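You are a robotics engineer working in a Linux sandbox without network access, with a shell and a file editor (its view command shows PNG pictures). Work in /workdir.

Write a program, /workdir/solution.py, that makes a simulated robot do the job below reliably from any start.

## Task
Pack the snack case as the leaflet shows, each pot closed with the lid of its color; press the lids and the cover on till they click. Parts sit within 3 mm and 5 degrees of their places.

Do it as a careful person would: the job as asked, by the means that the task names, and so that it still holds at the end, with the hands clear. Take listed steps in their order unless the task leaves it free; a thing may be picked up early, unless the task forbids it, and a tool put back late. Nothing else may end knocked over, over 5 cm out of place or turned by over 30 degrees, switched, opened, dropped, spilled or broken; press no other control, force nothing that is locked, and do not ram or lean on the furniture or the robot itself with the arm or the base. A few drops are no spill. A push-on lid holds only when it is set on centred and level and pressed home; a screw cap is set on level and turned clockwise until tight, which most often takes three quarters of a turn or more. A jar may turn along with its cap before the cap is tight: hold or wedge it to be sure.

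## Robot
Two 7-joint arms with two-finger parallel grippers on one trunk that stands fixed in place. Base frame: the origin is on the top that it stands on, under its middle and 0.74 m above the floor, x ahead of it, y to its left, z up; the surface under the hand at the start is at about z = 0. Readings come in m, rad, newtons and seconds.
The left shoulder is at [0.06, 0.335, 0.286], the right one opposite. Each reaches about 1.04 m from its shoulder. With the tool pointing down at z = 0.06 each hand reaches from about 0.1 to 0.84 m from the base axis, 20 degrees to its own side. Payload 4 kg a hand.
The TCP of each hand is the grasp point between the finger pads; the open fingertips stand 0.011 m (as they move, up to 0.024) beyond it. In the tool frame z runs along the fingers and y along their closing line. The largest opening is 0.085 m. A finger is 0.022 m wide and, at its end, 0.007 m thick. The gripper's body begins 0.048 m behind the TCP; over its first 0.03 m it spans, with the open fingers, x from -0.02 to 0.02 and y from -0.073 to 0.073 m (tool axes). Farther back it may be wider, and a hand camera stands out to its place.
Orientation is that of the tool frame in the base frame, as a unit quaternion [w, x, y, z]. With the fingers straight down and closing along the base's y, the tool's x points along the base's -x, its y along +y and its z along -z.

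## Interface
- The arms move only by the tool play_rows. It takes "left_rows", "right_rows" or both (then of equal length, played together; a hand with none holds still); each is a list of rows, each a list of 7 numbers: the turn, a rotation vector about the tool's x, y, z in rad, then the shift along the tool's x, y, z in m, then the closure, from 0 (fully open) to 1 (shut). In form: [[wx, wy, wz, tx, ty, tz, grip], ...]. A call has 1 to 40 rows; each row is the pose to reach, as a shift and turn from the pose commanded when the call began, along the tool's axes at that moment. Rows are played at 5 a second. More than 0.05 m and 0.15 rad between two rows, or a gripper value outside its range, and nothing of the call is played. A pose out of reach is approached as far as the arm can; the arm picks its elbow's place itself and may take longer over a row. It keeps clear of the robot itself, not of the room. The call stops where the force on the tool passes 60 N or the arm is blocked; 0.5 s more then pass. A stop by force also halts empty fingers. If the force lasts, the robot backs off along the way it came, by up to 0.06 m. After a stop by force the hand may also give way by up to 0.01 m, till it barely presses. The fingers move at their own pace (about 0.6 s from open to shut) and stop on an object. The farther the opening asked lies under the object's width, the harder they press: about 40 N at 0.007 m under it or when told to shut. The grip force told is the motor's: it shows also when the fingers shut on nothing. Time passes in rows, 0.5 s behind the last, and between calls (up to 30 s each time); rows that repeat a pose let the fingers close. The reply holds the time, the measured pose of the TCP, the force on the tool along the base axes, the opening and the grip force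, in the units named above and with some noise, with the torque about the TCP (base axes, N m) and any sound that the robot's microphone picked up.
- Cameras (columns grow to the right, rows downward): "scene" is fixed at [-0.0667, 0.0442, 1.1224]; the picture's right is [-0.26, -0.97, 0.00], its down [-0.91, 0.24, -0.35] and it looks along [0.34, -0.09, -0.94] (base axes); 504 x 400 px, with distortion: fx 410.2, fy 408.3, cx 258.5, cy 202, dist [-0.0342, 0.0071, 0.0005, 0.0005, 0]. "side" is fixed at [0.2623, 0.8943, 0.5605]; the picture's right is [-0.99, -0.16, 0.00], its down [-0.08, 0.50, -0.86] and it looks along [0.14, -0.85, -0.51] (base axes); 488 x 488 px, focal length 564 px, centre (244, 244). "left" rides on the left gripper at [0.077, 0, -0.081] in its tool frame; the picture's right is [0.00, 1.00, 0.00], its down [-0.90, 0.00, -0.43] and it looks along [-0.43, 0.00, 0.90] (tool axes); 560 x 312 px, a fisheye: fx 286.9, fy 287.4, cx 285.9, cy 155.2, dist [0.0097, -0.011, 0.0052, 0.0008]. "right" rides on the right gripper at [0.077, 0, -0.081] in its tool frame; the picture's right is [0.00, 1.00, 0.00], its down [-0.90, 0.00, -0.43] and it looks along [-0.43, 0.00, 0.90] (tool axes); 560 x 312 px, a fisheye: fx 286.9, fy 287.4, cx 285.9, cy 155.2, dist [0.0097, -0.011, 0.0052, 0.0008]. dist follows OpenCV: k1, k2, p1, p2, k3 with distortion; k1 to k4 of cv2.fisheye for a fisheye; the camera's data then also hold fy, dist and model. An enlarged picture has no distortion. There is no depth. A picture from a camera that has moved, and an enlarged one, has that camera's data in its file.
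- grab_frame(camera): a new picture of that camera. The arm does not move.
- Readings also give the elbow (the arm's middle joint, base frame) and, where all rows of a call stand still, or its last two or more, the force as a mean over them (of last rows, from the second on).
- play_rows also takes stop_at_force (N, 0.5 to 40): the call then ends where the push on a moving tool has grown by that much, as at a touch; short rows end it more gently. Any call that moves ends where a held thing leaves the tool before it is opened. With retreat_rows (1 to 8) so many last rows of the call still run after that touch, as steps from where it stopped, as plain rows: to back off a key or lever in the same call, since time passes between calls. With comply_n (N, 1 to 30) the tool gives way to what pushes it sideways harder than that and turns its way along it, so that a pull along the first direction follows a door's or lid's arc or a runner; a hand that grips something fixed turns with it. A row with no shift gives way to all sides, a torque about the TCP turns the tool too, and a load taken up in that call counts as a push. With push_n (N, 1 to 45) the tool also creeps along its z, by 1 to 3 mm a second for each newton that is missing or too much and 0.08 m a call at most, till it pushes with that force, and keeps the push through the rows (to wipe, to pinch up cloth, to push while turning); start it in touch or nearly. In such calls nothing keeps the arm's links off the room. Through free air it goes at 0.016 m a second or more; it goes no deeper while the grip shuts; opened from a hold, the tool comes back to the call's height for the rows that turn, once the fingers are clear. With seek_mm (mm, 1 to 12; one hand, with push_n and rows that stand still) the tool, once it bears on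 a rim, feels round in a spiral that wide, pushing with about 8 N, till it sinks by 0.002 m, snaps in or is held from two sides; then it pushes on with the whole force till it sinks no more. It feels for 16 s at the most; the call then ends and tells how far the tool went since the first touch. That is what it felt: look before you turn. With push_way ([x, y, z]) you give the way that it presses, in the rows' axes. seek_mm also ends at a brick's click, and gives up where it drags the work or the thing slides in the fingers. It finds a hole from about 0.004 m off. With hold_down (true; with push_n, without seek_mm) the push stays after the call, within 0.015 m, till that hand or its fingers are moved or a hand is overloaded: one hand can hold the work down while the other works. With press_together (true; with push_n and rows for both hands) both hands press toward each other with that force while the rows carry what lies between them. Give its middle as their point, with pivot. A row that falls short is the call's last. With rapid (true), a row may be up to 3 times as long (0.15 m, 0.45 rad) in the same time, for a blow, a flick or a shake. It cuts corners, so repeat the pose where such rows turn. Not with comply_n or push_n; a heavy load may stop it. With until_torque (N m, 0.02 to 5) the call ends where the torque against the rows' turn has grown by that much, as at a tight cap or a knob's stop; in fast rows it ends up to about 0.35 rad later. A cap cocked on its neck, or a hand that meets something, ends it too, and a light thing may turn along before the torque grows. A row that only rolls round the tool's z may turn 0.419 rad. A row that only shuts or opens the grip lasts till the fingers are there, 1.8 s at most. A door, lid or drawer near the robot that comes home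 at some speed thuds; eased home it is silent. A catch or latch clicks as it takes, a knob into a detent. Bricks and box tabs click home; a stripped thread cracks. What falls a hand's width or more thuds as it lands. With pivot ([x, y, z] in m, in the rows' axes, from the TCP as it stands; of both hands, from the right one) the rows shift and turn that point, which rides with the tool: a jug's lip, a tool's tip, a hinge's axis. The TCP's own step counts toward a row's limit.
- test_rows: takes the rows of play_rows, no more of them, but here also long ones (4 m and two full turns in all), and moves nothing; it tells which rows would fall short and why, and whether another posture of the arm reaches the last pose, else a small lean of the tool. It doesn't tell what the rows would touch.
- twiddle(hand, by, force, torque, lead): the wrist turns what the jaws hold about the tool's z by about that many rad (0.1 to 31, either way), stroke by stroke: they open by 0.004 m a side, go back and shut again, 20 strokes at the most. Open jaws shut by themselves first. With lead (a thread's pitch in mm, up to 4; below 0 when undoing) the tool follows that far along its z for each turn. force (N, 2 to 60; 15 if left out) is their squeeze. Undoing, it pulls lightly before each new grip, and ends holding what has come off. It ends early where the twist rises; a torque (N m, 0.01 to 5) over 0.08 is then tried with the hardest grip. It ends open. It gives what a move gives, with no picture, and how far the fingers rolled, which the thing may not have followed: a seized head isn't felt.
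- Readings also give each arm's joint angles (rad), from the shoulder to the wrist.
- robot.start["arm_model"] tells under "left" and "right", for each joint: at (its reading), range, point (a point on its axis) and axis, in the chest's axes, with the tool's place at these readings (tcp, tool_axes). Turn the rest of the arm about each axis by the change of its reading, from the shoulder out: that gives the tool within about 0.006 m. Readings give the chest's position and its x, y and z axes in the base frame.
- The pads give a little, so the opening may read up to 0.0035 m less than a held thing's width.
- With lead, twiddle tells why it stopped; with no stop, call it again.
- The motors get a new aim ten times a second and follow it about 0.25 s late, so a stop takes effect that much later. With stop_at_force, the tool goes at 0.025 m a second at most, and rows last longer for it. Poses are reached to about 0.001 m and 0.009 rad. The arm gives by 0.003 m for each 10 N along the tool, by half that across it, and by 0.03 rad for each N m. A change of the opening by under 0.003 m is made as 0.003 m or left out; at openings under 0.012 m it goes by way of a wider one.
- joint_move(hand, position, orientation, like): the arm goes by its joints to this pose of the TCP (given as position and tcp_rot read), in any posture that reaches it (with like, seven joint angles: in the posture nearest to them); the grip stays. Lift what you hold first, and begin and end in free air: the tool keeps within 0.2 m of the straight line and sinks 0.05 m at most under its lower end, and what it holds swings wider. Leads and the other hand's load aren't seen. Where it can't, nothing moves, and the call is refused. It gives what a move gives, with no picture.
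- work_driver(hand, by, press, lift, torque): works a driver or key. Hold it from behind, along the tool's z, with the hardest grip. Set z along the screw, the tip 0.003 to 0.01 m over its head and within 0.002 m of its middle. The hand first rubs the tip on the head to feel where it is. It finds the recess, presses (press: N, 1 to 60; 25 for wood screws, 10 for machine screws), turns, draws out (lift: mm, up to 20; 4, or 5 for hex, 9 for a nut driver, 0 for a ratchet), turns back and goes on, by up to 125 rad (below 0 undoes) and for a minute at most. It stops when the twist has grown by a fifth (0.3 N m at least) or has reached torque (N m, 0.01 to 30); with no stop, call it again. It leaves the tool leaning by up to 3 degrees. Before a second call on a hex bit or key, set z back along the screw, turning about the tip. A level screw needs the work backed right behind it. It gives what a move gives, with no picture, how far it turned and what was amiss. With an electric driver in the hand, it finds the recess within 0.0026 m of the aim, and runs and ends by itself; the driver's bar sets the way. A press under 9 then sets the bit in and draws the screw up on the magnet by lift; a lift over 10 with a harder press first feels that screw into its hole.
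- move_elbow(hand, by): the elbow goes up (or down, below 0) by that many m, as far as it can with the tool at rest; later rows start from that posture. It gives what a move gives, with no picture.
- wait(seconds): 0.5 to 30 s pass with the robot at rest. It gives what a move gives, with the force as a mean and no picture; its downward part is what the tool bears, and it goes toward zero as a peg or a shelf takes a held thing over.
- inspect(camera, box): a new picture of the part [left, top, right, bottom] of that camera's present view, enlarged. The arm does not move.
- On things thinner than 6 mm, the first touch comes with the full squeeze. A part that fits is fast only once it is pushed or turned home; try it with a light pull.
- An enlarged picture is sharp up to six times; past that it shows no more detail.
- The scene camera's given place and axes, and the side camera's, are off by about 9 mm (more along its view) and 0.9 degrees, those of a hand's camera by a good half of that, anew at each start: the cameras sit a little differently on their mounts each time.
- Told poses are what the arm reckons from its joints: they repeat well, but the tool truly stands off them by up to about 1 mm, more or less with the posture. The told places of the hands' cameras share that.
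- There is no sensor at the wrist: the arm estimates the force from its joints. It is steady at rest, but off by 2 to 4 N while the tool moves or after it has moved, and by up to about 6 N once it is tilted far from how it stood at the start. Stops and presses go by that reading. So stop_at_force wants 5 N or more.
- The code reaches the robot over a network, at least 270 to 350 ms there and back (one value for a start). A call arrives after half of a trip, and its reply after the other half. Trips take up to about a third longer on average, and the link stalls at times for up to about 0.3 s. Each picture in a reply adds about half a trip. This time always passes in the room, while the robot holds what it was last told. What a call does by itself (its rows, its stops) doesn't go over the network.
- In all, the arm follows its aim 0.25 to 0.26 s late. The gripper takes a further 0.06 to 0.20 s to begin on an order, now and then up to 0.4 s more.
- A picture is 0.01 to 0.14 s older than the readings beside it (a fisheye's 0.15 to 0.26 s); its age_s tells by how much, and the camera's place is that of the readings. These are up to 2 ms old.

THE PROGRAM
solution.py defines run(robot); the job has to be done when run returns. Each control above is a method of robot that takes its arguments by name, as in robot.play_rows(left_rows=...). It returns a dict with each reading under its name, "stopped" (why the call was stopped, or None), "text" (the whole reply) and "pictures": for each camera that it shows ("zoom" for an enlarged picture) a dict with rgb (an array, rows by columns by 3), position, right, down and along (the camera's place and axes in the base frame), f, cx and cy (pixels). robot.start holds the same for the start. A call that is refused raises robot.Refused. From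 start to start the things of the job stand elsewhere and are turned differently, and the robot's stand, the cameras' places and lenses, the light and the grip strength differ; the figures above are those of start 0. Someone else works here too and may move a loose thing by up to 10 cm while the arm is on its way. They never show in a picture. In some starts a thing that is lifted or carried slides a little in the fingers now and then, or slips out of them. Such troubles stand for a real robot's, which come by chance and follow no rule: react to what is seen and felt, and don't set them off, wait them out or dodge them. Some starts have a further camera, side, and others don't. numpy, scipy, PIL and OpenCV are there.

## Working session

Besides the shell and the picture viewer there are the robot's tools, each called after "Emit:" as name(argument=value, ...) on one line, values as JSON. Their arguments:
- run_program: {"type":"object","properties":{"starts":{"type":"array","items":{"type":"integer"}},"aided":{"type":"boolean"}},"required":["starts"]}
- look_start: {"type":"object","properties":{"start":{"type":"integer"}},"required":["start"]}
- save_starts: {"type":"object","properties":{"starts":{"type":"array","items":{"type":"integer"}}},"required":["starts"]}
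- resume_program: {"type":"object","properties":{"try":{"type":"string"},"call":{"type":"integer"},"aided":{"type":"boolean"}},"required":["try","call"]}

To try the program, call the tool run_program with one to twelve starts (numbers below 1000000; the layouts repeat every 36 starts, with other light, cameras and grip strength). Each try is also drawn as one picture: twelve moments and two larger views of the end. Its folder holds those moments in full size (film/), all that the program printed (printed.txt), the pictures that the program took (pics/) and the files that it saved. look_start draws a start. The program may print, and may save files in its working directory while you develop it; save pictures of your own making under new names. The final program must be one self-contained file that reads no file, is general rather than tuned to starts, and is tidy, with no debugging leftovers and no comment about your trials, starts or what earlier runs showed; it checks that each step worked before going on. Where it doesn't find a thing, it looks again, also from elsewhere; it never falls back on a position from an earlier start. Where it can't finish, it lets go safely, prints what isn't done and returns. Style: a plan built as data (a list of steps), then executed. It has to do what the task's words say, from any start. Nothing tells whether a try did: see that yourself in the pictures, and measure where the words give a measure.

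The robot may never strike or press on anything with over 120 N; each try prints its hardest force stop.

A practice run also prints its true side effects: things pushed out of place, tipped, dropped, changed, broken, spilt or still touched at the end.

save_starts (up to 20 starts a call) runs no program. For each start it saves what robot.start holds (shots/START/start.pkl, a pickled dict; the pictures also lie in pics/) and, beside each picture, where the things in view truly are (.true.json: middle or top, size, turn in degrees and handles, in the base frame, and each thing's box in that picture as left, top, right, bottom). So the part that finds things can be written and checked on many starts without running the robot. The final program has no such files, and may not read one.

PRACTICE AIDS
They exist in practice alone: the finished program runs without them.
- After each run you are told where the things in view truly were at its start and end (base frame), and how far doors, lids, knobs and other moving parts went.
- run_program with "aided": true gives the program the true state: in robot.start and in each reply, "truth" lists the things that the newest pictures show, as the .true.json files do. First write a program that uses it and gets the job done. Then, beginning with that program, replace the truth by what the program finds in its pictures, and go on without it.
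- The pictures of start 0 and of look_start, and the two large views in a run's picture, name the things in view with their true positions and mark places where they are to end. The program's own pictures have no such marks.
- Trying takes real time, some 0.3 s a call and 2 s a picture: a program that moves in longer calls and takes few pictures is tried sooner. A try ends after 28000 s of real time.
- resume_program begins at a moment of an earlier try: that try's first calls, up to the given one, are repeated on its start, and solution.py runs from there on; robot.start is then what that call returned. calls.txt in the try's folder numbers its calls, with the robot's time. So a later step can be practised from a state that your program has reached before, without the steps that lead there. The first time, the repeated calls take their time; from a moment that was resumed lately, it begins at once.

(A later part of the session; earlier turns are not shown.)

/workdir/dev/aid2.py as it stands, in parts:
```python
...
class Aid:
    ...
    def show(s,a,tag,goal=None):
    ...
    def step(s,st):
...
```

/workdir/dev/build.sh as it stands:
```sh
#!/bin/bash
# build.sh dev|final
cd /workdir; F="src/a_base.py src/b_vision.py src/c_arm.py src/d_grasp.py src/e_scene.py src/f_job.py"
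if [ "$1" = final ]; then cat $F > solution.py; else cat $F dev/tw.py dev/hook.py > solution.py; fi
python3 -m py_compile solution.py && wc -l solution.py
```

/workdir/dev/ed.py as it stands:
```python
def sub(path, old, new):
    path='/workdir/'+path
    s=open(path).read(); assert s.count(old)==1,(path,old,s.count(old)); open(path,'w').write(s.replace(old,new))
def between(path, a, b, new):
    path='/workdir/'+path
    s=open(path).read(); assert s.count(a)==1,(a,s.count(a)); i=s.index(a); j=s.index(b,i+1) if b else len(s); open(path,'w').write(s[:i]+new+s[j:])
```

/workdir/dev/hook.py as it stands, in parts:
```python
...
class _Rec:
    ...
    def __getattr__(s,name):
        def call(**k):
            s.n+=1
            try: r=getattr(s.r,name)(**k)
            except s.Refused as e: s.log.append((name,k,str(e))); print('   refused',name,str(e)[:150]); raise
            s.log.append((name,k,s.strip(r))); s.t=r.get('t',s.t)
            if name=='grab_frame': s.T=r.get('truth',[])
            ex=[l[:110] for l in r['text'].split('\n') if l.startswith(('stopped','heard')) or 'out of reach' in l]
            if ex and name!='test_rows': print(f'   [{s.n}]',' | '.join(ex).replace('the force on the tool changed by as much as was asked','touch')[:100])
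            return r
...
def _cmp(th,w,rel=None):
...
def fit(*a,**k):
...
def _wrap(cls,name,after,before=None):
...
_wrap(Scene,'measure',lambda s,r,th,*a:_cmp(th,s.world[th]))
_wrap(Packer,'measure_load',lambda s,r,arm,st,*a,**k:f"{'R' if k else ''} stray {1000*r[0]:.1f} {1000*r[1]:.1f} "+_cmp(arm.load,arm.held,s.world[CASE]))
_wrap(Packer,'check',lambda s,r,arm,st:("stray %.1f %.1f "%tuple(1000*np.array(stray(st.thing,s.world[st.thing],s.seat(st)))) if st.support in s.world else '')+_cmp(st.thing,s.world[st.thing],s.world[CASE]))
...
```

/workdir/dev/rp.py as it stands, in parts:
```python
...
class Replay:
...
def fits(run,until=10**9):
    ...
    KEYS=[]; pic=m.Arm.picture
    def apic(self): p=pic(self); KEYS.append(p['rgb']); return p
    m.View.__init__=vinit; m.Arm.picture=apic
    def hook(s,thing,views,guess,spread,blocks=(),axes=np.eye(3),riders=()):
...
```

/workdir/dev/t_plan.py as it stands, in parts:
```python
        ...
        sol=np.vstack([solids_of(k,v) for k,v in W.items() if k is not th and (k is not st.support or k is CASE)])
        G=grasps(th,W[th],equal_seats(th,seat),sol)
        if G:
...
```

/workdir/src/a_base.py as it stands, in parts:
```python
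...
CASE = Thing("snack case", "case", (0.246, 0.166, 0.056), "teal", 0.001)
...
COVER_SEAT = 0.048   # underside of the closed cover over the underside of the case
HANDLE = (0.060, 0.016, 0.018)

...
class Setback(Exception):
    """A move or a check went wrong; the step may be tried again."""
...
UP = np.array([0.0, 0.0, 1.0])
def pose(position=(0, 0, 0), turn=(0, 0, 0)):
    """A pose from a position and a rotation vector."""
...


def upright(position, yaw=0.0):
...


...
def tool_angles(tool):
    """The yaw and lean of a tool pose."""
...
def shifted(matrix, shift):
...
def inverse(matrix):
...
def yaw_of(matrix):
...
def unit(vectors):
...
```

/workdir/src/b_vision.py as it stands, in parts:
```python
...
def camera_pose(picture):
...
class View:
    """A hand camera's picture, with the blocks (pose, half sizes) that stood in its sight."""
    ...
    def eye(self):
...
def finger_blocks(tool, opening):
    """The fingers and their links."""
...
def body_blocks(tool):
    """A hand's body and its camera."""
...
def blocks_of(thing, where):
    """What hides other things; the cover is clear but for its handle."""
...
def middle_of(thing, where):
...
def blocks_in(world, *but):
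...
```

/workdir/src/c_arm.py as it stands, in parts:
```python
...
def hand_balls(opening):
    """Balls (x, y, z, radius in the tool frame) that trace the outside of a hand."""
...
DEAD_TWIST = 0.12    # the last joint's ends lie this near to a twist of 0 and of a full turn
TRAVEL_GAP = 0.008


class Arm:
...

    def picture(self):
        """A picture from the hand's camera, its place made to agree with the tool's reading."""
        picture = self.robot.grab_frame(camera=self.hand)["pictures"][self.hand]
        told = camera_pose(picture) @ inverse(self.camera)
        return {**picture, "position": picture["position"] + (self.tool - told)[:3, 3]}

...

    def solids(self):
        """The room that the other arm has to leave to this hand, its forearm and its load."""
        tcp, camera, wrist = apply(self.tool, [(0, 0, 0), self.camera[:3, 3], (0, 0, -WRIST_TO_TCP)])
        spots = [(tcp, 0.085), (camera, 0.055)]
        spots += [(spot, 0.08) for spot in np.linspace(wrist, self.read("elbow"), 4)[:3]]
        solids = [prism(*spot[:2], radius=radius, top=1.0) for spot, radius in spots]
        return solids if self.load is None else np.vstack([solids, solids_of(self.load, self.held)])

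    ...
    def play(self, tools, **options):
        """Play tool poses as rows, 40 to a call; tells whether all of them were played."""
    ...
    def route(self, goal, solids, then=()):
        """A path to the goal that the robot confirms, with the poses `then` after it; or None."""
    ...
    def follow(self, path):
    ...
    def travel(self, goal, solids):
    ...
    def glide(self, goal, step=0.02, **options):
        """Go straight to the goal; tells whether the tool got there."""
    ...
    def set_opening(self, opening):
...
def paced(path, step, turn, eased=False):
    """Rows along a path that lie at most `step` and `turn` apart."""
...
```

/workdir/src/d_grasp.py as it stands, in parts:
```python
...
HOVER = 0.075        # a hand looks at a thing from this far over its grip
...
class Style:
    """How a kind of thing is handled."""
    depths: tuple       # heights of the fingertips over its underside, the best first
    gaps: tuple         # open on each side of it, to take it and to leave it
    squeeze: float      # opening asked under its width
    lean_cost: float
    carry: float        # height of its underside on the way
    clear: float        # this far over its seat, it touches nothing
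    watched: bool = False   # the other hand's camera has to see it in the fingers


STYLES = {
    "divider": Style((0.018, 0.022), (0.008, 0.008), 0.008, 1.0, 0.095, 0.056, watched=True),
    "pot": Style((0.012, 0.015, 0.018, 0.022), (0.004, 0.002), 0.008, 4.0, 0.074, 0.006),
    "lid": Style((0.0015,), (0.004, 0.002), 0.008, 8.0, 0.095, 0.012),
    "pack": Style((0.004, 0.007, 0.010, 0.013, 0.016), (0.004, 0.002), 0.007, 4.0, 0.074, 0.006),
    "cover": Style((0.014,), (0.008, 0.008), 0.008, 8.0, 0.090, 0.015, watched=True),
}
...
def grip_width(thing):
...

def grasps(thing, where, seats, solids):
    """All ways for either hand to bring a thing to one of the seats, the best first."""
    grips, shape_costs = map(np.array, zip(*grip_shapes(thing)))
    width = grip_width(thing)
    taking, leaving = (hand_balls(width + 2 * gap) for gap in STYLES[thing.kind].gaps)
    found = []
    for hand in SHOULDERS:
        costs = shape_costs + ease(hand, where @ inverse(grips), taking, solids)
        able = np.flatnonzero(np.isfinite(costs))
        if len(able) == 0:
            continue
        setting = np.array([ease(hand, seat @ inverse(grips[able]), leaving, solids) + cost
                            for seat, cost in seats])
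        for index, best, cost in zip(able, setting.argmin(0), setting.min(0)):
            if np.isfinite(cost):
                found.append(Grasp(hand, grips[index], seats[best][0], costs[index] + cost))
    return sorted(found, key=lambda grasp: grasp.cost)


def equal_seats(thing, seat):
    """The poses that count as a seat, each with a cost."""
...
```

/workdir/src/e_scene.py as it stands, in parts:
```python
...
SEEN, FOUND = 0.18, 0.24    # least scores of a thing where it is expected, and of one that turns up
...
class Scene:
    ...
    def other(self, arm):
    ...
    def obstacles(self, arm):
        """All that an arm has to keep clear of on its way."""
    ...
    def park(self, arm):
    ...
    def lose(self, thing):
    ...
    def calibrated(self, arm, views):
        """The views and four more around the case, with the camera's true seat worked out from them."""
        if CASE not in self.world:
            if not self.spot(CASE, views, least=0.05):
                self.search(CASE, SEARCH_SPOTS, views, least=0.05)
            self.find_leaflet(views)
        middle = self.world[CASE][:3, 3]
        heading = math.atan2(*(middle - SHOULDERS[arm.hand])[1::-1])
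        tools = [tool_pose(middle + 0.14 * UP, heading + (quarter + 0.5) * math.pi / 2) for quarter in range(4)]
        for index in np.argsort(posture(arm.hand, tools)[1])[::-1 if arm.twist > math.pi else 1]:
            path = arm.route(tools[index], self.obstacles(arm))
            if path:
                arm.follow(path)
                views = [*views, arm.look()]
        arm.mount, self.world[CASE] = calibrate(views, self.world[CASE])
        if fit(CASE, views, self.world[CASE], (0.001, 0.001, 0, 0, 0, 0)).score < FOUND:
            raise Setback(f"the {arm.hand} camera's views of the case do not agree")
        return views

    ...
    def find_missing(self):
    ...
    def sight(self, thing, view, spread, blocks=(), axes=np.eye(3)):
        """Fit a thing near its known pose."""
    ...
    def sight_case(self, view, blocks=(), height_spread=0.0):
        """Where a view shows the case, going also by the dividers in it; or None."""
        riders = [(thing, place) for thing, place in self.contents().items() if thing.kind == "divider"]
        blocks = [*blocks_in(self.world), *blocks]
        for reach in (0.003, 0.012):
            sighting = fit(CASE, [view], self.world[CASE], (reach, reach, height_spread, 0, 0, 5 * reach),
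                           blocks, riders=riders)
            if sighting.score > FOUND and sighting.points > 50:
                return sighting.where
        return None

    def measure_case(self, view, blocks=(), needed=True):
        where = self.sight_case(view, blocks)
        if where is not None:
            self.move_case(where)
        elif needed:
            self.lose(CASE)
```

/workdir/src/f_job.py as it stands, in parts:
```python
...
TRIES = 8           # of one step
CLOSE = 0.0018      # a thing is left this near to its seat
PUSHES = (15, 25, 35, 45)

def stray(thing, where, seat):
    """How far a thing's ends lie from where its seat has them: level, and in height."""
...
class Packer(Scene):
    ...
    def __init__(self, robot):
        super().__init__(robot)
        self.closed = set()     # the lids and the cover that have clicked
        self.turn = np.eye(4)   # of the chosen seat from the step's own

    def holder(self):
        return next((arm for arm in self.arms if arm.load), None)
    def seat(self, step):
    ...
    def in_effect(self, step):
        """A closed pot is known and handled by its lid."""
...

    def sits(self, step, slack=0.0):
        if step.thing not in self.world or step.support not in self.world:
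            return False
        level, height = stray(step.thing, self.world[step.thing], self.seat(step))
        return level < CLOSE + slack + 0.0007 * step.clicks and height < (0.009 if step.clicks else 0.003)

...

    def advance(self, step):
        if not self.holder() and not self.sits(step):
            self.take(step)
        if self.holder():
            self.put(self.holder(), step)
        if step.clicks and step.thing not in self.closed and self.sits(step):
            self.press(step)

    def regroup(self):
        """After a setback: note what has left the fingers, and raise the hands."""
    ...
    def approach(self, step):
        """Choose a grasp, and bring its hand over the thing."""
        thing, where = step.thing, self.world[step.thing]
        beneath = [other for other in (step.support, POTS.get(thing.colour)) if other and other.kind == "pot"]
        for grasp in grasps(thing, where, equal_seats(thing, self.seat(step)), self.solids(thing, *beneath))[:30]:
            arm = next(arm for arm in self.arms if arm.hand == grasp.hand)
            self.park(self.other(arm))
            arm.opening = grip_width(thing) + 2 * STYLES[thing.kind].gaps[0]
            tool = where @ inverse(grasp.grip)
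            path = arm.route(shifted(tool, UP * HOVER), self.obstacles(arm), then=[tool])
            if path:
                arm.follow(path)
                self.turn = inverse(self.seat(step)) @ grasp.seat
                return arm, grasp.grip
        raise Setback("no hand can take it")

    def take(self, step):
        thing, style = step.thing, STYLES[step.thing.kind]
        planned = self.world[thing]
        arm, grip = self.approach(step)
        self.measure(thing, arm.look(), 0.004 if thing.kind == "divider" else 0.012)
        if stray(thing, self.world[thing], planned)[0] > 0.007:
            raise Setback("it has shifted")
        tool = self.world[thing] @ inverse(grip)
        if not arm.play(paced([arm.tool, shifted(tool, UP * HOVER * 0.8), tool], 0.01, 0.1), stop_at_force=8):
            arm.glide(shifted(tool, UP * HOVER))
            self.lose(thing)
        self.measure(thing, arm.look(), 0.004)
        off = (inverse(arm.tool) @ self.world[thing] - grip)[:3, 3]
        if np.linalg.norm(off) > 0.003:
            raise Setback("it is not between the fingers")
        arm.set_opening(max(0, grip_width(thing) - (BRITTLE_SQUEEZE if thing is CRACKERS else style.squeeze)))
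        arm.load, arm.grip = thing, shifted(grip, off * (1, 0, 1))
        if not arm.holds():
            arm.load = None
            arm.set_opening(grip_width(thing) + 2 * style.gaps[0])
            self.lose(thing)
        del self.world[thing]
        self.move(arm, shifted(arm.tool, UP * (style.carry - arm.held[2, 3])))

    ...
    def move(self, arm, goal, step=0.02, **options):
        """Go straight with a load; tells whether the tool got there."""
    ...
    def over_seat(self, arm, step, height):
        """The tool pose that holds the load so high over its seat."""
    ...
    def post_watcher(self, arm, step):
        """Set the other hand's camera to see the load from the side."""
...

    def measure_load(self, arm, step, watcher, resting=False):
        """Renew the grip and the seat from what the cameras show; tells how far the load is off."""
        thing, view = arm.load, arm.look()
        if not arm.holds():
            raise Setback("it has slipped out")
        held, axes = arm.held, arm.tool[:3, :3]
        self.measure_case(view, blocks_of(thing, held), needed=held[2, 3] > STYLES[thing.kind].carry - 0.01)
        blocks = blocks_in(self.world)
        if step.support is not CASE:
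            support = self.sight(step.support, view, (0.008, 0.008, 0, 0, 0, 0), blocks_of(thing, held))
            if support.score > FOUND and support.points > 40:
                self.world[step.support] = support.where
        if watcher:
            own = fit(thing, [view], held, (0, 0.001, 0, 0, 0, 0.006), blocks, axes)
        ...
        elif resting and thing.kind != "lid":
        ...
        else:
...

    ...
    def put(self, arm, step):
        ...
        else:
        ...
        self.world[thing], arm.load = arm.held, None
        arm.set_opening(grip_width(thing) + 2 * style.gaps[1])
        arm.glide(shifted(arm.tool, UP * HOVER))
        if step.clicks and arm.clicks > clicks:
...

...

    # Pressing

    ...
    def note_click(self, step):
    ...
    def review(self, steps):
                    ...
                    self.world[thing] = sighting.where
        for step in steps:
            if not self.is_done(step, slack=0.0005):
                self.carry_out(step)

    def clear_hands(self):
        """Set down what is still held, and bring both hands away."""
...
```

```bash
cd /workdir/dev && cat > /tmp/e.py <<'E'
from ed import *
sub('src/a_base.py',"HANDLE = (0.060","LOOSE = 0.002        # a lid or the cover lies this much higher before it clicks\nHANDLE = (0.060")
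sub('src/c_arm.py',"TRAVEL_GAP = 0.008\n","TRAVEL_GAP = 0.008\nZOOM_BOX = [146, 0, 426, 280]\n")
between('src/c_arm.py',"    def picture(self):","    def solids(self):",'''    def picture(self, zoom=False):
        """A picture from the hand's camera, its place made to agree with the tool's reading."""
        if zoom:
            picture = self.robot.inspect(camera=self.hand, box=ZOOM_BOX)["pictures"]["zoom"]
        else:
            picture = self.robot.grab_frame(camera=self.hand)["pictures"][self.hand]
        told = camera_pose(picture) @ inverse(self.camera)
        return {**picture, "position": picture["position"] + (self.tool - told)[:3, 3]}

    def look(self, zoom=False):
        return View(self.picture(zoom), self.mount, self.gains, finger_blocks(self.tool, self.width))

''')
sub('src/d_grasp.py',"def grasps(thing, where, seats, solids):","def grasps(thing, where, seats, solids, gap):")
sub('src/d_grasp.py',"(hand_balls(width + 2 * gap) for gap in STYLES[thing.kind].gaps)","(hand_balls(width + 2 * room) for room in (gap, STYLES[thing.kind].gaps[1]))")
sub('src/d_grasp.py',"    gaps: tuple         # open on each side of it, to take it and to leave it","    gaps: tuple         # open on each side of it: to take it; to leave it, or where room is short")
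sub('src/d_grasp.py','"divider": Style((0.018, 0.022), (0.008, 0.008)','"divider": Style((0.018, 0.022), (0.008, 0.005)')
sub('src/d_grasp.py','"cover": Style((0.014,), (0.008, 0.008)','"cover": Style((0.014,), (0.008, 0.005)')
f='src/f_job.py'
sub(f,"CLOSE = 0.0018      # a thing is left this near to its seat\n","CLOSE = 0.002       # a thing is left this near to its seat\nSLACK = 0.0006      # more than that, once it has been set right twice\n")
sub(f,"        self.turn = np.eye(4)   # of the chosen seat from the step's own\n","        self.turn = np.eye(4)   # of the chosen seat from the step's own\n        self.slack = 0.0\n")
between(f,"    def sits(self","    def advance(self",'''    def sits(self, step):
        if step.thing not in self.world or step.support not in self.world:
            return False
        level, height = stray(step.thing, self.world[step.thing], self.seat(step))
        return level < CLOSE + (0.001 if step.clicks else self.slack) and height < 0.005

    def is_done(self, step):
        return step.thing in self.closed if step.clicks else self.sits(self.in_effect(step))

    def carry_out(self, step):
        """Work at a step till it is seen to be done, whatever state it is in."""
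        for attempt in range(TRIES):
            self.slack = SLACK * min(attempt / 2, 1)
            try:
                self.find_missing()
                self.advance(self.in_effect(step))
            except Setback as setback:
                print(f"{step.thing.name}: {setback}")
                self.regroup()
            if self.is_done(step):
                return
        raise Setback(f"the {step.thing.name} would not go into its place")

''')
between(f,"        for grasp in grasps(thing, where","    def take(self",'''        seats, solids = equal_seats(thing, self.seat(step)), self.solids(thing, *beneath)
        for gap in STYLES[thing.kind].gaps:
            for grasp in grasps(thing, where, seats, solids, gap)[:30]:
                arm = next(arm for arm in self.arms if arm.hand == grasp.hand)
                self.park(self.other(arm))
                arm.opening = grip_width(thing) + 2 * gap
                tool = where @ inverse(grasp.grip)
                path = arm.route(shifted(tool, UP * HOVER), self.obstacles(arm), then=[tool])
                if path:
                    arm.follow(path)
                    self.turn = inverse(self.seat(step)) @ grasp.seat
                    return arm, grasp.grip
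        raise Setback("no hand can take it")

''')
sub(f,"            arm.set_opening(grip_width(thing) + 2 * style.gaps[0])\n","            arm.set_opening(grip_width(thing) + 2 * style.gaps[1])\n")
between(f,"    def measure_load(self","    # Pressing",'''    def measure_load(self, arm, step, watcher):
        """Renew the grip and the seat from what the cameras show."""
        thing, held, view = arm.load, arm.held, arm.look()
        high = held[2, 3] > STYLES[thing.kind].carry - 0.01
        if high or watcher:
            self.measure_case(view, blocks_of(thing, held), needed=high)
        if high and step.support is not CASE:
            support = self.sight(step.support, view, (0.008, 0.008, 0, 0, 0, 0), blocks_of(thing, held))
            if support.score > FOUND and support.points > 40:
                self.world[step.support] = support.where
        if watcher:
            own = fit(thing, [view], held, (0, 0.001, 0, 0, 0, 0.006), blocks_in(self.world), arm.tool[:3, :3])
            held = self.watch(arm, watcher, own.where if own.score > SEEN else held)
        else:
            held = self.after_slide(thing, view, held, arm.tool[:3, :3], 0.007)
        arm.grip = inverse(arm.tool) @ held

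    def after_slide(self, thing, view, held, axes, sinking):
        """Where the hand's own camera shows its load, if that is clearly not where it was gripped."""
        best = max((fit(thing, [view], held, (reach, 0.0005, min(reach, sinking), 0, 0, 0), blocks_in(self.world), axes)
                    for reach in (0.002, 0.014)), key=lambda sighting: sighting.score)
        slide, ray = (best.where - held)[:3, 3], unit(middle_of(thing, held) - view.eye)
        clear = np.linalg.norm(np.cross(slide, ray)) > 0.0012 or abs(slide @ ray) > 0.0035
        return best.where if clear and best.score > SEEN else held

    def watch(self, arm, watcher, held):
        """Where the watcher sees the load, going by the case in the same view."""
        view = watcher.look(zoom=True)
        blocks = [*finger_blocks(arm.tool, arm.width), *body_blocks(arm.tool)]
        case = self.sight_case(view, [*blocks, *blocks_of(arm.load, held)], height_spread=0.001)
        if case is None:
            self.lose(CASE)
        view.camera = self.world[CASE] @ inverse(case) @ view.camera
        blocks += blocks_in(self.world)
        sightings = [fit(arm.load, [view], held, (reach, 0, reach, 0, 20 * reach, 0), blocks, arm.tool[:3, :3])
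                     for reach in (0.003, 0.014)]
        best = max(sightings, key=lambda sighting: sighting.score)
        if best.score < SEEN:
            raise Setback("it does not show in the fingers")
        return best.where

    def put(self, arm, step):
        thing, style = step.thing, STYLES[step.thing.kind]
        arm.travel(self.over_seat(arm, step, style.carry - self.seat(step)[2, 3]), self.obstacles(arm))
        watcher = self.post_watcher(arm, step) if style.watched else None
        self.measure_load(arm, step, watcher)
        clicks = arm.clicks
        for _ in range(4):
            self.line_up(arm, step, watcher)
            depth = 0.003 if thing.kind == "divider" else 0.0 if step.clicks else 0.0015
            self.move(arm, self.over_seat(arm, step, -depth), 0.003, stop_at_force=6)
            if arm.clicks > clicks or self.has_settled(arm, step):
                break
            self.move(arm, shifted(arm.tool, UP * max(0.004, self.seat(step)[2, 3] + style.clear - arm.held[2, 3])))
            self.measure_load(arm, step, watcher)
            if thing.kind == "divider" and abs(arm.held[2, 0]) > 0.015:    # the end that was caught is pushed up
                self.turn = self.turn @ pose((-math.copysign(0.0007, arm.held[2, 0]), 0, 0))
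        else:
            raise Setback("it does not settle in its seat")
        height = self.seat(step)[2, 3] + LOOSE * step.clicks
        self.world[thing], arm.load = upright((*arm.held[:2, 3], height), yaw_of(arm.held)), None
        arm.set_opening(grip_width(thing) + 2 * style.gaps[1])
        arm.glide(shifted(arm.tool, UP * HOVER))
        if step.clicks and arm.clicks > clicks:
            self.note_click(step)
        self.check(arm, step)

    def line_up(self, arm, step, watcher):
        """Bring the load to just over its seat."""
        style = STYLES[step.thing.kind]
        for _ in range(3):
            height = max(arm.held[2, 3] - self.seat(step)[2, 3], style.clear)
            goal = self.over_seat(arm, step, style.clear)
            path = paced([arm.tool, self.over_seat(arm, step, height), goal], 0.005, 0.05)
            if not arm.play(path + [goal], stop_at_force=6):
                raise Setback("something is in its way")
            if not (style.watched or step.clicks):
                return
            self.measure_load(arm, step, watcher)
            level, height = stray(step.thing, arm.held, self.seat(step) @ self.turn)
            if level < 0.0008 and abs(height - style.clear) < 0.0025:
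                return

    def has_settled(self, arm, step):
        """Whether the load has come down all the way, and on its seat."""
        above = arm.held[2, 3] - self.seat(step)[2, 3] - LOOSE * step.clicks
        if STYLES[step.thing.kind].watched or above > 0.009:
            return above < 0.003
        level = upright((0, 0, 0), tool_angles(arm.tool)[0])[:3, :3]
        held = self.after_slide(step.thing, arm.look(), shifted(arm.held, -UP * above), level, 0.0)
        arm.grip = inverse(arm.tool) @ held
        return stray(step.thing, held, self.seat(step))[0] < 0.0015

    def check(self, arm, step):
        """See where a thing has come to rest."""
        thing, view = step.thing, arm.look()
        self.measure_case(view)
        spread = {"divider": (0, 0.003, 0, 0, 0, 0.02), "cover": (0.008, 0.008, 0, 0, 0, 0.005)}
        if thing.kind == "divider":
            self.world[thing] = self.seat(step)
        sighting = self.sight(thing, view, spread.get(thing.kind, (0.015, 0.015, 0, 0, 0, 0.3)),
                              axes=self.world[thing][:3, :3])
        if sighting.score < SEEN:
            self.lose(thing)
        if thing.kind != "divider" or stray(thing, sighting.where, self.seat(step))[0] > 0.003:
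            self.world[thing] = sighting.where

''')
sub(f,'''        for step in steps:
            if not self.is_done(step, slack=0.0005):
                self.carry_out(step)
''','''        for step in steps:
            self.slack = SLACK
            if not self.is_done(step):
                self.carry_out(step)
''')
h='dev/hook.py'
sub(h,"if name=='grab_frame':","if name in('grab_frame','inspect'):")
sub(h,'''f"{'R' if k else ''} stray {1000*r[0]:.1f} {1000*r[1]:.1f} "+_cmp(arm.load,arm.held,s.world[CASE]))''','''"%.1f %.1f "%tuple(1000*np.array(stray(st.thing,arm.held,s.seat(st))))+_cmp(arm.load,arm.held,s.world[CASE]))
_wrap(Packer,'has_settled',lambda s,r,arm,st:("ok " if r else "!! no ")+"%.1f %.1f "%tuple(1000*np.array(stray(st.thing,arm.held,s.seat(st))))+('' if STYLES[st.thing.kind].watched else _cmp(arm.load,arm.held,s.world[CASE])))''')
sub('dev/rp.py',"def apic(self): p=pic(self);","def apic(self,*a,**k): p=pic(self,*a,**k);")
sub('dev/t_plan.py',"equal_seats(th,seat),sol)","equal_seats(th,seat),sol,STYLES[th.kind].gaps[0]) or grasps(th,W[th],equal_seats(th,seat),sol,STYLES[th.kind].gaps[1])")
E
PYTHONPATH=. python3 /tmp/e.py && ./build.sh dev; export OMP_NUM_THREADS=1; python3 vt.py | cut -c1-200
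```

```text
1602 solution.py
013_start1 l coarse [ 0.9 -0.8  0.  -0.6] 0.46 mount [-0.  -0.5 -2.3] [ 1.   4.9 -1. ] case [ 0.1 -0.8  0.  -0.4] 0.75 per-view rms [0.1 0.7 0.8 0.1]
013_start1 r coarse [ 1.9 -1.3  0.  -0.9] 0.52 mount [-2.4  2.   3.5] [-0.4  8.8 -6.1] case [ 2.  -0.4  0.  -0.3] 0.77 per-view rms [0.1 0.4 0.1 0.1]
013_start10 l coarse [-0.4 -0.9  0.  -0. ] 0.4 mount [-2.1 -1.5 -4.6] [-0.6  1.  -4.1] case [-0.6 -0.6  0.   0.2] 0.72 per-view rms [0.1 0.3 0.4 0.1]
013_start10 r coarse [ 3.6 -2.7  0.   0.5] 0.31 mount [0.3 2.  7.1] [ 1.7 -9.1  6.1] case [2.3 0.2 0.  0.1] 0.79 per-view rms [0.1 0.3 0.4 0.1]
013_start11 l coarse [-3.  -6.8  0.  -0.3] 0.21 mount [-0.2 -3.1  7. ] [-1.5 -0.9 -0.2] case [-1.1 -0.9  0.  -0.4] 0.75 per-view rms [0.1 0.2 0.1 0.1]
013_start11 r coarse [ 0.4 -1.9  0.  -0.8] 0.24 mount [ 2.1 -0.2  5.3] [ 2.3  3.3 -7.3] case [ 0.6 -0.3  0.  -0.5] 0.81 per-view rms [0.  0.4 0.2 0. ]
013_start3 l coarse [-0.5 -1.2  0.  -0.2] 0.35 mount [1.7 0.  3.1] [ 7.1  1.9 -5.3] case [-0.3 -1.4  0.  -0.1] 0.75 per-view rms [0.1 0.4 0.4 0. ]
013_start3 r coarse [6.3 0.2 0.  0.8] 0.17 mount [-6.2 -3.3 -5.3] [-4.  -8.6 11.4] case [ 0.9 -0.   0.   0.2] 0.7 per-view rms [0.1 0.3 0.3 0.1]
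013_start4 l coarse [-2.5 -6.9  0.  -0.6] 0.18 mount [-2.2 -5.2  7.6] [ 1.2 -0.6  2.8] case [-0.5  0.3  0.  -0.4] 0.73 per-view rms [0.1 0.3 0.5 0.1]
013_start4 r coarse [ 0.1 -0.3  0.   0.9] 0.23 mount [-2.7 -3.  -5.3] [8.2 1.  2.5] case [ 0.3 -0.3  0.  -0.3] 0.75 per-view rms [0.2 0.5 0.3 0.1]
013_start5 l coarse [-0.2  1.7  0.   0.7] 0.25 mount [-1.1  3.1  9.9] [-4.1  1.3  4.5] case [0.3 1.7 0.  0.3] 0.74 per-view rms [0.1 0.3 0.2 0.1]
013_start5 r coarse [ 2.2  0.9  0.  -0.9] 0.16 mount [ 2.5 -8.6  1.3] [-3.3  0.4 -1.9] case [ 0.9 -1.   0.  -0.3] 0.69 per-view rms [0.1 0.3 0.4 0.1]
013_start6 l coarse [ 5.1  9.7  0.  -0.3] 0.19 mount [ 5.6  0.3 10.5] [ 2.3 -6.4 -0.2] case [-0.2  0.2  0.  -0.5] 0.74 per-view rms [0.1 0.4 0.4 0. ]
013_start6 r coarse [-0.7  1.8  0.   1. ] 0.22 mount [-4.   0.1 -9.5] [5.  1.7 1.7] case [-1.7 -0.5  0.  -0.4] 0.71 per-view rms [0.1 0.5 0.1 0.1]
013_start7 l coarse [-2.3 -0.8  0.  -0.2] 0.23 mount [ 6.2 -0.4  9.8] [ 3.8  2.4 -3.7] case [ 0.  -0.7  0.  -0. ] 0.77 per-view rms [0.1 0.2 0.2 0.1]
013_start7 r coarse [ 2.3 -0.3  0.   0.5] 0.51 mount [0.  0.9 1.8] [5.4 1.4 2.4] case [ 1.5 -0.4  0.   0.2] 0.81 per-view rms [0.1 0.2 0.4 0.1]
013_start8 l coarse [ 0.3 -2.4  0.   0.5] 0.45 mount [0.9 0.2 1.9] [ 4.3 -7.3  6.6] case [ 0.6 -0.6  0.   0. ] 0.74 per-view rms [0.  0.2 0.2 0. ]
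013_start8 r coarse [-3.6 -6.2  0.  -0. ] 0.21 mount [ -1.8   3.5 -10.3] [ 0.2  6.7 -4.5] case [2.3 0.5 0.  0.3] 0.71 per-view rms [0.1 0.4 0.5 0.1]
013_start9 l coarse [-1.5 -0.6  0.  -0.3] 0.26 mount [-0.6 -3.3  1.6] [-2.8 -7.3  5.5] case [-1.2 -0.5  0.  -0.2] 0.75 per-view rms [0.1 0.2 0.2 0. ]
013_start9 r coarse [-0.9  0.3  0.   0.2] 0.29 mount [-1.5  1.3 -1. ] [-11.1   2.3  12.4] case [-0.8 -0.8  0.  -0.3] 0.74 per-view rms [0.1 0.5 0.5 0.1]
016_start1 l coarse [ 0.8 -0.5  0.  -0.6] 0.43 mount [ 0.6 -0.3 -2.3] [ 0.5  3.2 -1.4] case [ 0.1 -0.9  0.  -0.4] 0.74 per-view rms [0.1 0.7 0.2 0.1]
016_start1 r coarse [ 2.  -0.9  0.  -0.8] 0.53 mount [-2.6  1.8  3.5] [-0.8  8.9 -5. ] case [ 2.1 -0.3  0.  -0.4] 0.77 per-view rms [0.1 0.7 0.2 0.1]
016_start12 l coarse [-0.8 -1.   0.   0.6] 0.29 mount [1.  3.5 6.8] [ 4.4 -5.3  6.4] case [-0.5 -0.6  0.   0.3] 0.73 per-view rms [0.5 0.8 0.7 0.1]
016_start12 r coarse [ 1.4 -0.8  0.   0.6] 0.34 mount [-1.7 -3.9  4.2] [-15.8  -5.3  -5.4] case [ 1.6 -1.1  0.   0.3] 0.82 per-view rms [0.1 0.1 0.2 0.1]
016_start13 l coarse [-2.3 -8.4  0.  -0. ] 0.19 mount [ 1.3 -2.6  9.1] [ 2.1 -4.7 -8.8] case [ 0.  -1.3  0.  -0.1] 0.7 per-view rms [0.2 0.6 0.7 0.1]
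016_start13 r coarse [4.5 1.  0.  2.4] 0.18 mount [ 0.5 -4.9 -3.6] [0.4 8.2 4.8] case [ 2.  -0.3  0.   0. ] 0.69 per-view rms [0.4 1.  1.  0.1]
016_start3 l coarse [-0.5 -1.1  0.  -0.3] 0.36 mount [ 1.6 -0.   2.9] [ 7.2  2.4 -5. ] case [-0.3 -1.2  0.  -0.1] 0.75 per-view rms [0.1 0.5 0.4 0. ]
016_start3 r coarse [ 5.8 -0.3  0.   0.7] 0.22 mount [-5.8 -3.4 -5.4] [-4.4 -9.9 10.3] case [ 0.9 -0.2  0.   0.2] 0.69 per-view rms [0.2 0.2 0.2 0. ]
016_start4 l coarse [-2.6 -7.   0.  -0.7] 0.18 mount [-1.4 -5.1  7.6] [ 1.1 -2.9  1.4] case [-0.5  0.3  0.  -0.4] 0.74 per-view rms [0.1 0.2 0.4 0.1]
016_start4 r coarse [ 0.4 -0.7  0.   0.6] 0.23 mount [-2.3 -3.2 -5.2] [ 7.  -0.4  0.7] case [ 0.5 -0.3  0.  -0.3] 0.76 per-view rms [0.1 0.3 0.3 0.1]
016_start6 l coarse [ 5.1  9.7  0.  -0.3] 0.19 mount [ 5.6  0.3 10.5] [ 2.3 -6.4 -0.2] case [-0.2  0.2  0.  -0.5] 0.74 per-view rms [0.1 0.4 0.4 0. ]
016_start6 r coarse [-2.   2.1  0.   0.3] 0.23 mount [-3.4  1.1 -9.5] [ 9.   0.2 -2.9] case [-1.8 -0.3  0.  -0.2] 0.72 per-view rms [0.2 0.9 0.5 0.1]
016_start7 l coarse [-2.3 -0.8  0.  -0.2] 0.23 mount [ 6.2 -0.4  9.8] [ 3.8  2.4 -3.7] case [ 0.  -0.7  0.  -0. ] 0.77 per-view rms [0.1 0.2 0.2 0.1]
016_start7 r coarse [2.3 0.5 0.  0.5] 0.48 mount [0.  0.9 1.7] [5.  1.5 3.2] case [ 1.5 -0.1  0.   0.1] 0.81 per-view rms [0.1 0.2 0.3 0.1]
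016_start9 l coarse [-1.6 -0.6  0.  -0.3] 0.27 mount [-0.7 -3.   1.6] [-2.3 -7.1  5.2] case [-1.1 -0.5  0.  -0.2] 0.75 per-view rms [0.  0.2 0.2 0. ]
016_start9 r coarse [-1.2  0.2  0.   0.1] 0.29 mount [-2.1  1.2 -0.8] [-11.    4.5  11.2] case [-0.9 -0.7  0.  -0.2] 0.73 per-view rms [0.1 0.4 0.5 0.1]
25.401875019073486
```

```bash
cd /workdir/dev && cat > /tmp/e.py <<'E'
from ed import *
f='src/e_scene.py'
between(f,"        for reach in (0.003, 0.012):\n            sighting = fit(CASE","    def measure_case",'''        near, far = (fit(CASE, [view], self.world[CASE], (reach, reach, height_spread, 0, 0, 5 * reach),
                         blocks, riders=riders) for reach in (0.003, 0.012))
        best = far if far.score > near.score + 0.03 else near
        return best.where if best.score > FOUND and best.points > 50 else None

''')
sub(f,".score < FOUND:\n            raise Setback(f\"the {arm.hand}",".score < 2 * FOUND:\n            raise Setback(f\"the {arm.hand}")
E
PYTHONPATH=. python3 /tmp/e.py && ./build.sh dev; export OMP_NUM_THREADS=1; python3 v3.py | cut -c1-200
```

```text
1600 solution.py
case leaf long s1 s2 trayR trayL cover potB Y R lidB Y R oat crack rais
31 | 79/10 2 | 43/ 0 8 | 46/24 2 | 50/16 1 | 51/ 0 1 | 54/ 0 2 | 43/14 0 | 51/ 0 1 | 35/18 2 | 36/18 2 | 35/12 1 | 34/10 0 | 39/ 0 0 | 43/ 0 1 | 51/20 1 | 34/21 5 | 43/21 1 13s
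310 | 86/ 8 2 | 38/ 0 8 | 41/20 1 | 46/21 2 | 45/ 8 2 | 51/ 0 2 | 52/ 7 2 | 45/ 0 2 | 25/13 4 | 31/12 3 | 34/17 1 | 36/11 1 | 34/ 0 1 | 37/ 0 1 |*28/29 2 | 38/15 3 | 47/21 1 13s
311 | 64/ 9 1 | 38/ 0 8 | 47/21 1 | 47/14 1 | 46/15 0 | 48/ 0 1 | 50/ 9 2 | 64/ 0 1 | 30/12 3 | 35/11 1 | 31/15 1 | 40/10 2 | 33/ 4 2 | 33/17 0 | 46/22 2 | 33/13 0 | 47/21 3 13s
33 | 77/12 1 | 46/ 0 11 | 47/19 1 | 40/12 1 | 39/15 1 | 54/ 0 1 | 47/ 8 1 | 49/ 0 1 | 30/15 1 | 31/14 1 | 40/17 0 | 38/10 1 | 41/13 0 | 34/ 0 1 | 41/19 1 | 42/16 1 | 43/19 1 14s
34 | 81/10 1 | 40/ 0 6 | 50/23 0 | 52/18 1 | 44/18 1 | 55/ 0 1 | 52/ 5 4 | 57/ 0 0 | 39/16 2 | 32/15 1 | 38/10 2 | 43/ 9 2 | 39/11 2 | 41/ 0 1 | 46/28 3 | 34/16 2 | 49/18 1 13s
35 | 86/11 2 | 38/ 0 6 | 45/20 1 | 43/12 1 | 44/12 1 | 49/ 0 0 | 43/ 7 1 | 51/ 0 0 | 26/10 4 | 42/14 3 | 28/14 2 | 39/10 3 | 36/10 2 | 36/19 1 | 34/20 1 | 31/27 3 | 41/30 1 13s
36 | 85/11 0 | 41/ 0 3 | 44/21 2 | 44/14 2 | 39/14 2 | 58/ 0 2 | 57/ 7 1 | 55/ 0 2 | 32/11 1 | 34/12 3 | 35/14 1 | 37/ 8 2 | 43/12 1 | 41/ 9 2 | 49/24 1 | 38/25 2 | 49/23 0 14s
37 | 91/ 7 1 | 46/ 0 10 | 42/21 1 | 46/ 8 1 | 48/ 9 1 | 49/ 0 1 | 59/ 7 1 | 46/ 0 1 | 32/13 2 | 35/14 1 | 43/19 0 | 42/ 9 0 | 36/18 0 | 45/15 1 | 47/13 1 | 39/31 1 | 46/18 1 14s
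38 | 85/ 8 1 | 34/ 0 4 | 43/18 1 | 39/15 1 | 38/15 2 | 43/ 0 1 | 44/ 5 4 | 51/ 0 1 | 30/18 3 | 34/11 1 | 34/13 1 | 38/ 6 1 | 35/11 1 | 34/ 9 2 | 35/16 0 | 34/15 1 | 36/13 1 14s
39 | 90/ 7 1 | 40/ 0 4 | 36/22 1 | 43/ 0 1 | 39/ 8 1 | 40/ 0 2 | 55/ 6 5 | 56/ 0 1 | 42/17 1 | 30/18 1 | 30/13 1 | 35/ 9 2 | 37/14 2 | 36/ 5 2 | 40/21 1 | 35/17 2 | 47/12 1 14s
612 | 71/10 1 | 41/ 0 6 | 52/25 1 | 46/17 1 | 48/19 1 | 52/ 0 1 | 54/19 2 | 48/ 0 1 | 32/12 2 | 32/14 1 | 39/27 1 | 35/ 8 1 | 37/ 3 1 | 37/ 6 1 | 41/26 1 | 35/17 1 | 41/21 1 14s
613 | 81/10 1 | 41/ 0 9 | 41/20 1 | 43/16 1 | 39/16 1 | 38/ 0 3 | 50/ 5 1 | 56/ 0 1 | 31/14 1 | 32/14 1 | 37/11 0 | 38/11 0 | 38/ 4 1 | 38/ 0 1 | 44/23 2 | 36/22 1 | 41/21 0 14s
```

Emit:
run_program(starts=[1,3,4,6], aided=true)

```text
start 1: the program ran to its end; ended at 151 s after 75 calls; force stops 0; side effects: none; picture: runs/020_start1/film.png
truly, at the start (base frame, m): snack case middle [0.361, -0.099, 0.028], turned -92.0 degrees; long divider middle [0.298, -0.404, 0.03], turned -90.0 degrees; short divider middle [0.258, -0.404, 0.03], turned -90.0 degrees; short divider middle [0.218, -0.403, 0.03], turned -90.0 degrees; red dip pot middle [0.36, 0.223, 0.023], turned -89.0 degrees; yellow dip pot middle [0.361, 0.138, 0.023], turned -89.0 degrees; blue dip pot middle [0.321, 0.299, 0.023], turned -6.0 degrees; raisin box middle [0.448, 0.194, 0.016], turned -113.0 degrees; mini cracker pack middle [0.449, 0.28, 0.02], turned 148.0 degrees; oat bite pack middle [0.171, 0.111, 0.01], turned 52.0 degrees; red dip pot lid middle [0.218, 0.032, 0.006], turned 153.0 degrees; yellow dip pot lid middle [0.269, 0.155, 0.011], turned 109.0 degrees; blue dip pot lid middle [0.225, -0.157, 0.006], turned -70.0 degrees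; snack case cover middle [0.407, -0.404, 0.02], turned -90.0 degrees; white tray middle [0.343, -0.404, 0.012], turned -90.0 degrees; white tray middle [0.36, 0.223, 0.006], turned -89.0 degrees
truly, at the end (base frame, m): snack case middle [0.362, -0.099, 0.028], turned -92.0 degrees; long divider middle [0.362, -0.1, 0.027], turned -92.0 degrees; short divider middle [0.258, -0.404, 0.03], turned -90.0 degrees; short divider middle [0.218, -0.403, 0.03], turned -90.0 degrees; red dip pot middle [0.36, 0.223, 0.023], turned -89.0 degrees; yellow dip pot middle [0.361, 0.138, 0.023], turned -89.0 degrees; blue dip pot middle [0.321, 0.299, 0.023], turned -6.0 degrees; raisin box middle [0.448, 0.194, 0.016], turned -113.0 degrees; mini cracker pack middle [0.449, 0.28, 0.02], turned 148.0 degrees; oat bite pack middle [0.171, 0.111, 0.01], turned 52.0 degrees; red dip pot lid middle [0.218, 0.032, 0.006], turned 153.0 degrees; yellow dip pot lid middle [0.269, 0.155, 0.011], turned 109.0 degrees; blue dip pot lid middle [0.225, -0.157, 0.006], turned -70.0 degrees; snack case cover middle [0.407, -0.404, 0.02], turned -90.0 degrees; white tray middle [0.343, -0.404, 0.012], turned -90.0 degrees
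Stopped: the first short divider would not go into its place.
 real 172

start 3: the program ran to its end; ended at 414 s after 229 calls; force stops 0; side effects: none; picture: runs/020_start3/film.png
truly, at the start (base frame, m): snack case middle [0.355, -0.04, 0.028], turned -90.0 degrees; long divider middle [0.303, -0.329, 0.03], turned -87.0 degrees; short divider middle [0.263, -0.332, 0.03], turned -87.0 degrees; short divider middle [0.223, -0.334, 0.03], turned -87.0 degrees; red dip pot middle [0.365, 0.25, 0.023], turned -88.0 degrees; yellow dip pot middle [0.102, 0.14, 0.018], turned 2.0 degrees; blue dip pot middle [0.362, 0.335, 0.023], turned -88.0 degrees; raisin box middle [0.48, 0.206, 0.016], turned 101.0 degrees; mini cracker pack middle [0.23, -0.004, 0.015], turned 96.0 degrees; oat bite pack middle [0.483, 0.438, 0.01], turned 158.0 degrees; red dip pot lid middle [0.336, 0.438, 0.006], turned 22.0 degrees; yellow dip pot lid middle [0.254, 0.356, 0.011], turned -136.0 degrees; blue dip pot lid middle [0.334, 0.174, 0.011], turned 127.0 degrees; snack case cover middle [0.411, -0.323, 0.02], turned -87.0 degrees; leaflet middle [0.641, -0.079, 0.133], turned -91.0 degrees; white tray middle [0.365, 0.25, 0.006], turned -88.0 degrees
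truly, at the end (base frame, m): snack case middle [0.355, -0.04, 0.028], turned -90.0 degrees; long divider middle [0.355, -0.04, 0.027], turned -90.0 degrees; short divider middle [0.354, -0.08, 0.027], turned 0.0 degrees; short divider middle [0.355, 0.0, 0.027], turned 0.0 degrees; red dip pot middle [0.394, 0.041, 0.024], turned 48.0 degrees; yellow dip pot middle [0.316, -0.039, 0.024], turned 33.0 degrees; blue dip pot middle [0.396, -0.121, 0.024], turned 143.0 degrees; raisin box middle [0.482, 0.204, 0.016], turned 102.0 degrees; mini cracker pack middle [0.23, -0.004, 0.015], turned 96.0 degrees; oat bite pack middle [0.483, 0.438, 0.01], turned 158.0 degrees; red dip pot lid middle [0.336, 0.438, 0.006], turned 22.0 degrees; yellow dip pot lid middle [0.253, 0.353, 0.011], turned -134.0 degrees; blue dip pot lid middle [0.396, -0.121, 0.041], turned -22.0 degrees; snack case cover middle [0.411, -0.323, 0.02], turned -87.0 degrees; white tray middle [0.348, -0.327, 0.012], turned -87.0 degrees
Stopped: the yellow lid would not go into its place.
 real 520

start 4: the program ran to its end; ended at 594 s after 337 calls; force stops 0; side effects: none; picture: runs/020_start4/film.png
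truly, at the start (base frame, m): snack case middle [0.377, -0.141, 0.028], turned -88.0 degrees; long divider middle [0.313, -0.427, 0.03], turned -92.0 degrees; short divider middle [0.273, -0.425, 0.03], turned -92.0 degrees; short divider middle [0.233, -0.424, 0.03], turned -92.0 degrees; red dip pot middle [0.345, 0.155, 0.023], turned -90.0 degrees; yellow dip pot middle [0.237, -0.065, 0.018], turned 43.0 degrees; blue dip pot middle [0.308, 0.063, 0.023], turned 80.0 degrees; raisin box middle [0.433, 0.07, 0.016], turned -85.0 degrees; mini cracker pack middle [0.513, 0.125, 0.015], turned 12.0 degrees; oat bite pack middle [0.285, 0.365, 0.01], turned -24.0 degrees; red dip pot lid middle [0.556, 0.227, 0.006], turned 86.0 degrees; yellow dip pot lid middle [0.237, 0.216, 0.011], turned -77.0 degrees; blue dip pot lid middle [0.13, 0.072, 0.006], turned -162.0 degrees; snack case cover middle [0.422, -0.43, 0.02], turned -92.0 degrees; leaflet middle [0.643, -0.178, 0.133], turned -88.0 degrees; white tray middle [0.345, 0.155, 0.006], turned -90.0 degrees
truly, at the end (base frame, m): snack case middle [0.377, -0.14, 0.028], turned -89.0 degrees; long divider middle [0.377, -0.14, 0.027], turned -89.0 degrees; short divider middle [0.378, -0.18, 0.027], turned -179.0 degrees; short divider middle [0.376, -0.099, 0.027], turned 1.0 degrees; red dip pot middle [0.415, -0.059, 0.024], turned 121.0 degrees; yellow dip pot middle [0.335, -0.14, 0.024], turned 15.0 degrees; blue dip pot middle [0.419, -0.219, 0.024], turned 67.0 degrees; raisin box middle [0.335, -0.061, 0.017], turned -89.0 degrees; mini cracker pack middle [0.418, -0.139, 0.021], turned -89.0 degrees; oat bite pack middle [0.338, -0.222, 0.016], turned -89.0 degrees; red dip pot lid middle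 [0.415, -0.059, 0.041], turned -79.0 degrees; yellow dip pot lid middle [0.335, -0.14, 0.041], turned -31.0 degrees; blue dip pot lid middle [0.419, -0.219, 0.041], turned -25.0 degrees; snack case cover middle [0.422, -0.43, 0.02], turned -92.0 degrees; white tray middle [0.358, -0.428, 0.012], turned -92.0 degrees
Stopped: the cracker pack would not go into its place.
 real 763

start 6: the program ran to its end; ended at 1106 s after 555 calls; force stops 0; side effects: none; picture: runs/020_start6/film.png
truly, at the start (base frame, m): snack case middle [0.348, -0.017, 0.028], turned -91.0 degrees; long divider middle [0.306, -0.305, 0.03], turned -88.0 degrees; short divider middle [0.266, -0.306, 0.03], turned -88.0 degrees; short divider middle [0.226, -0.307, 0.03], turned -88.0 degrees; red dip pot middle [0.346, 0.303, 0.023], turned -90.0 degrees; yellow dip pot middle [0.145, 0.231, 0.018], turned 178.0 degrees; blue dip pot middle [0.345, 0.388, 0.023], turned -90.0 degrees; raisin box middle [0.573, 0.292, 0.011], turned 112.0 degrees; mini cracker pack middle [0.068, 0.223, 0.015], turned 70.0 degrees; oat bite pack middle [0.46, 0.517, 0.01], turned -137.0 degrees; red dip pot lid middle [0.141, 0.427, 0.006], turned 2.0 degrees; yellow dip pot lid middle [0.445, 0.379, 0.011], turned -33.0 degrees; blue dip pot lid middle [0.147, -0.095, 0.006], turned -53.0 degrees; snack case cover middle [0.415, -0.302, 0.02], turned -88.0 degrees; white tray middle [0.346, 0.303, 0.006], turned -90.0 degrees; leaflet middle [0.635, 0.01, 0.133], turned -90.0 degrees
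truly, at the end (base frame, m): snack case middle [0.348, -0.017, 0.028], turned -91.0 degrees; long divider middle [0.348, -0.018, 0.027], turned -91.0 degrees; short divider middle [0.347, -0.057, 0.027], turned -1.0 degrees; short divider middle [0.349, 0.022, 0.027], turned 179.0 degrees; red dip pot middle [0.391, 0.06, 0.024], turned -136.0 degrees; yellow dip pot middle [0.308, -0.016, 0.024], turned 146.0 degrees; blue dip pot middle [0.386, -0.099, 0.024], turned 118.0 degrees; raisin box middle [0.573, 0.292, 0.011], turned 112.0 degrees; mini cracker pack middle [0.068, 0.223, 0.015], turned 70.0 degrees; oat bite pack middle [0.46, 0.517, 0.01], turned -137.0 degrees; red dip pot lid middle [0.396, 0.062, 0.044], turned -165.0 degrees; yellow dip pot lid middle [0.308, -0.016, 0.041], turned -80.0 degrees; blue dip pot lid middle [0.386, -0.099, 0.041], turned -100.0 degrees; snack case cover middle [0.415, -0.302, 0.02], turned -88.0 degrees
Stopped: the red lid would not go into its place.
 real 1159
```

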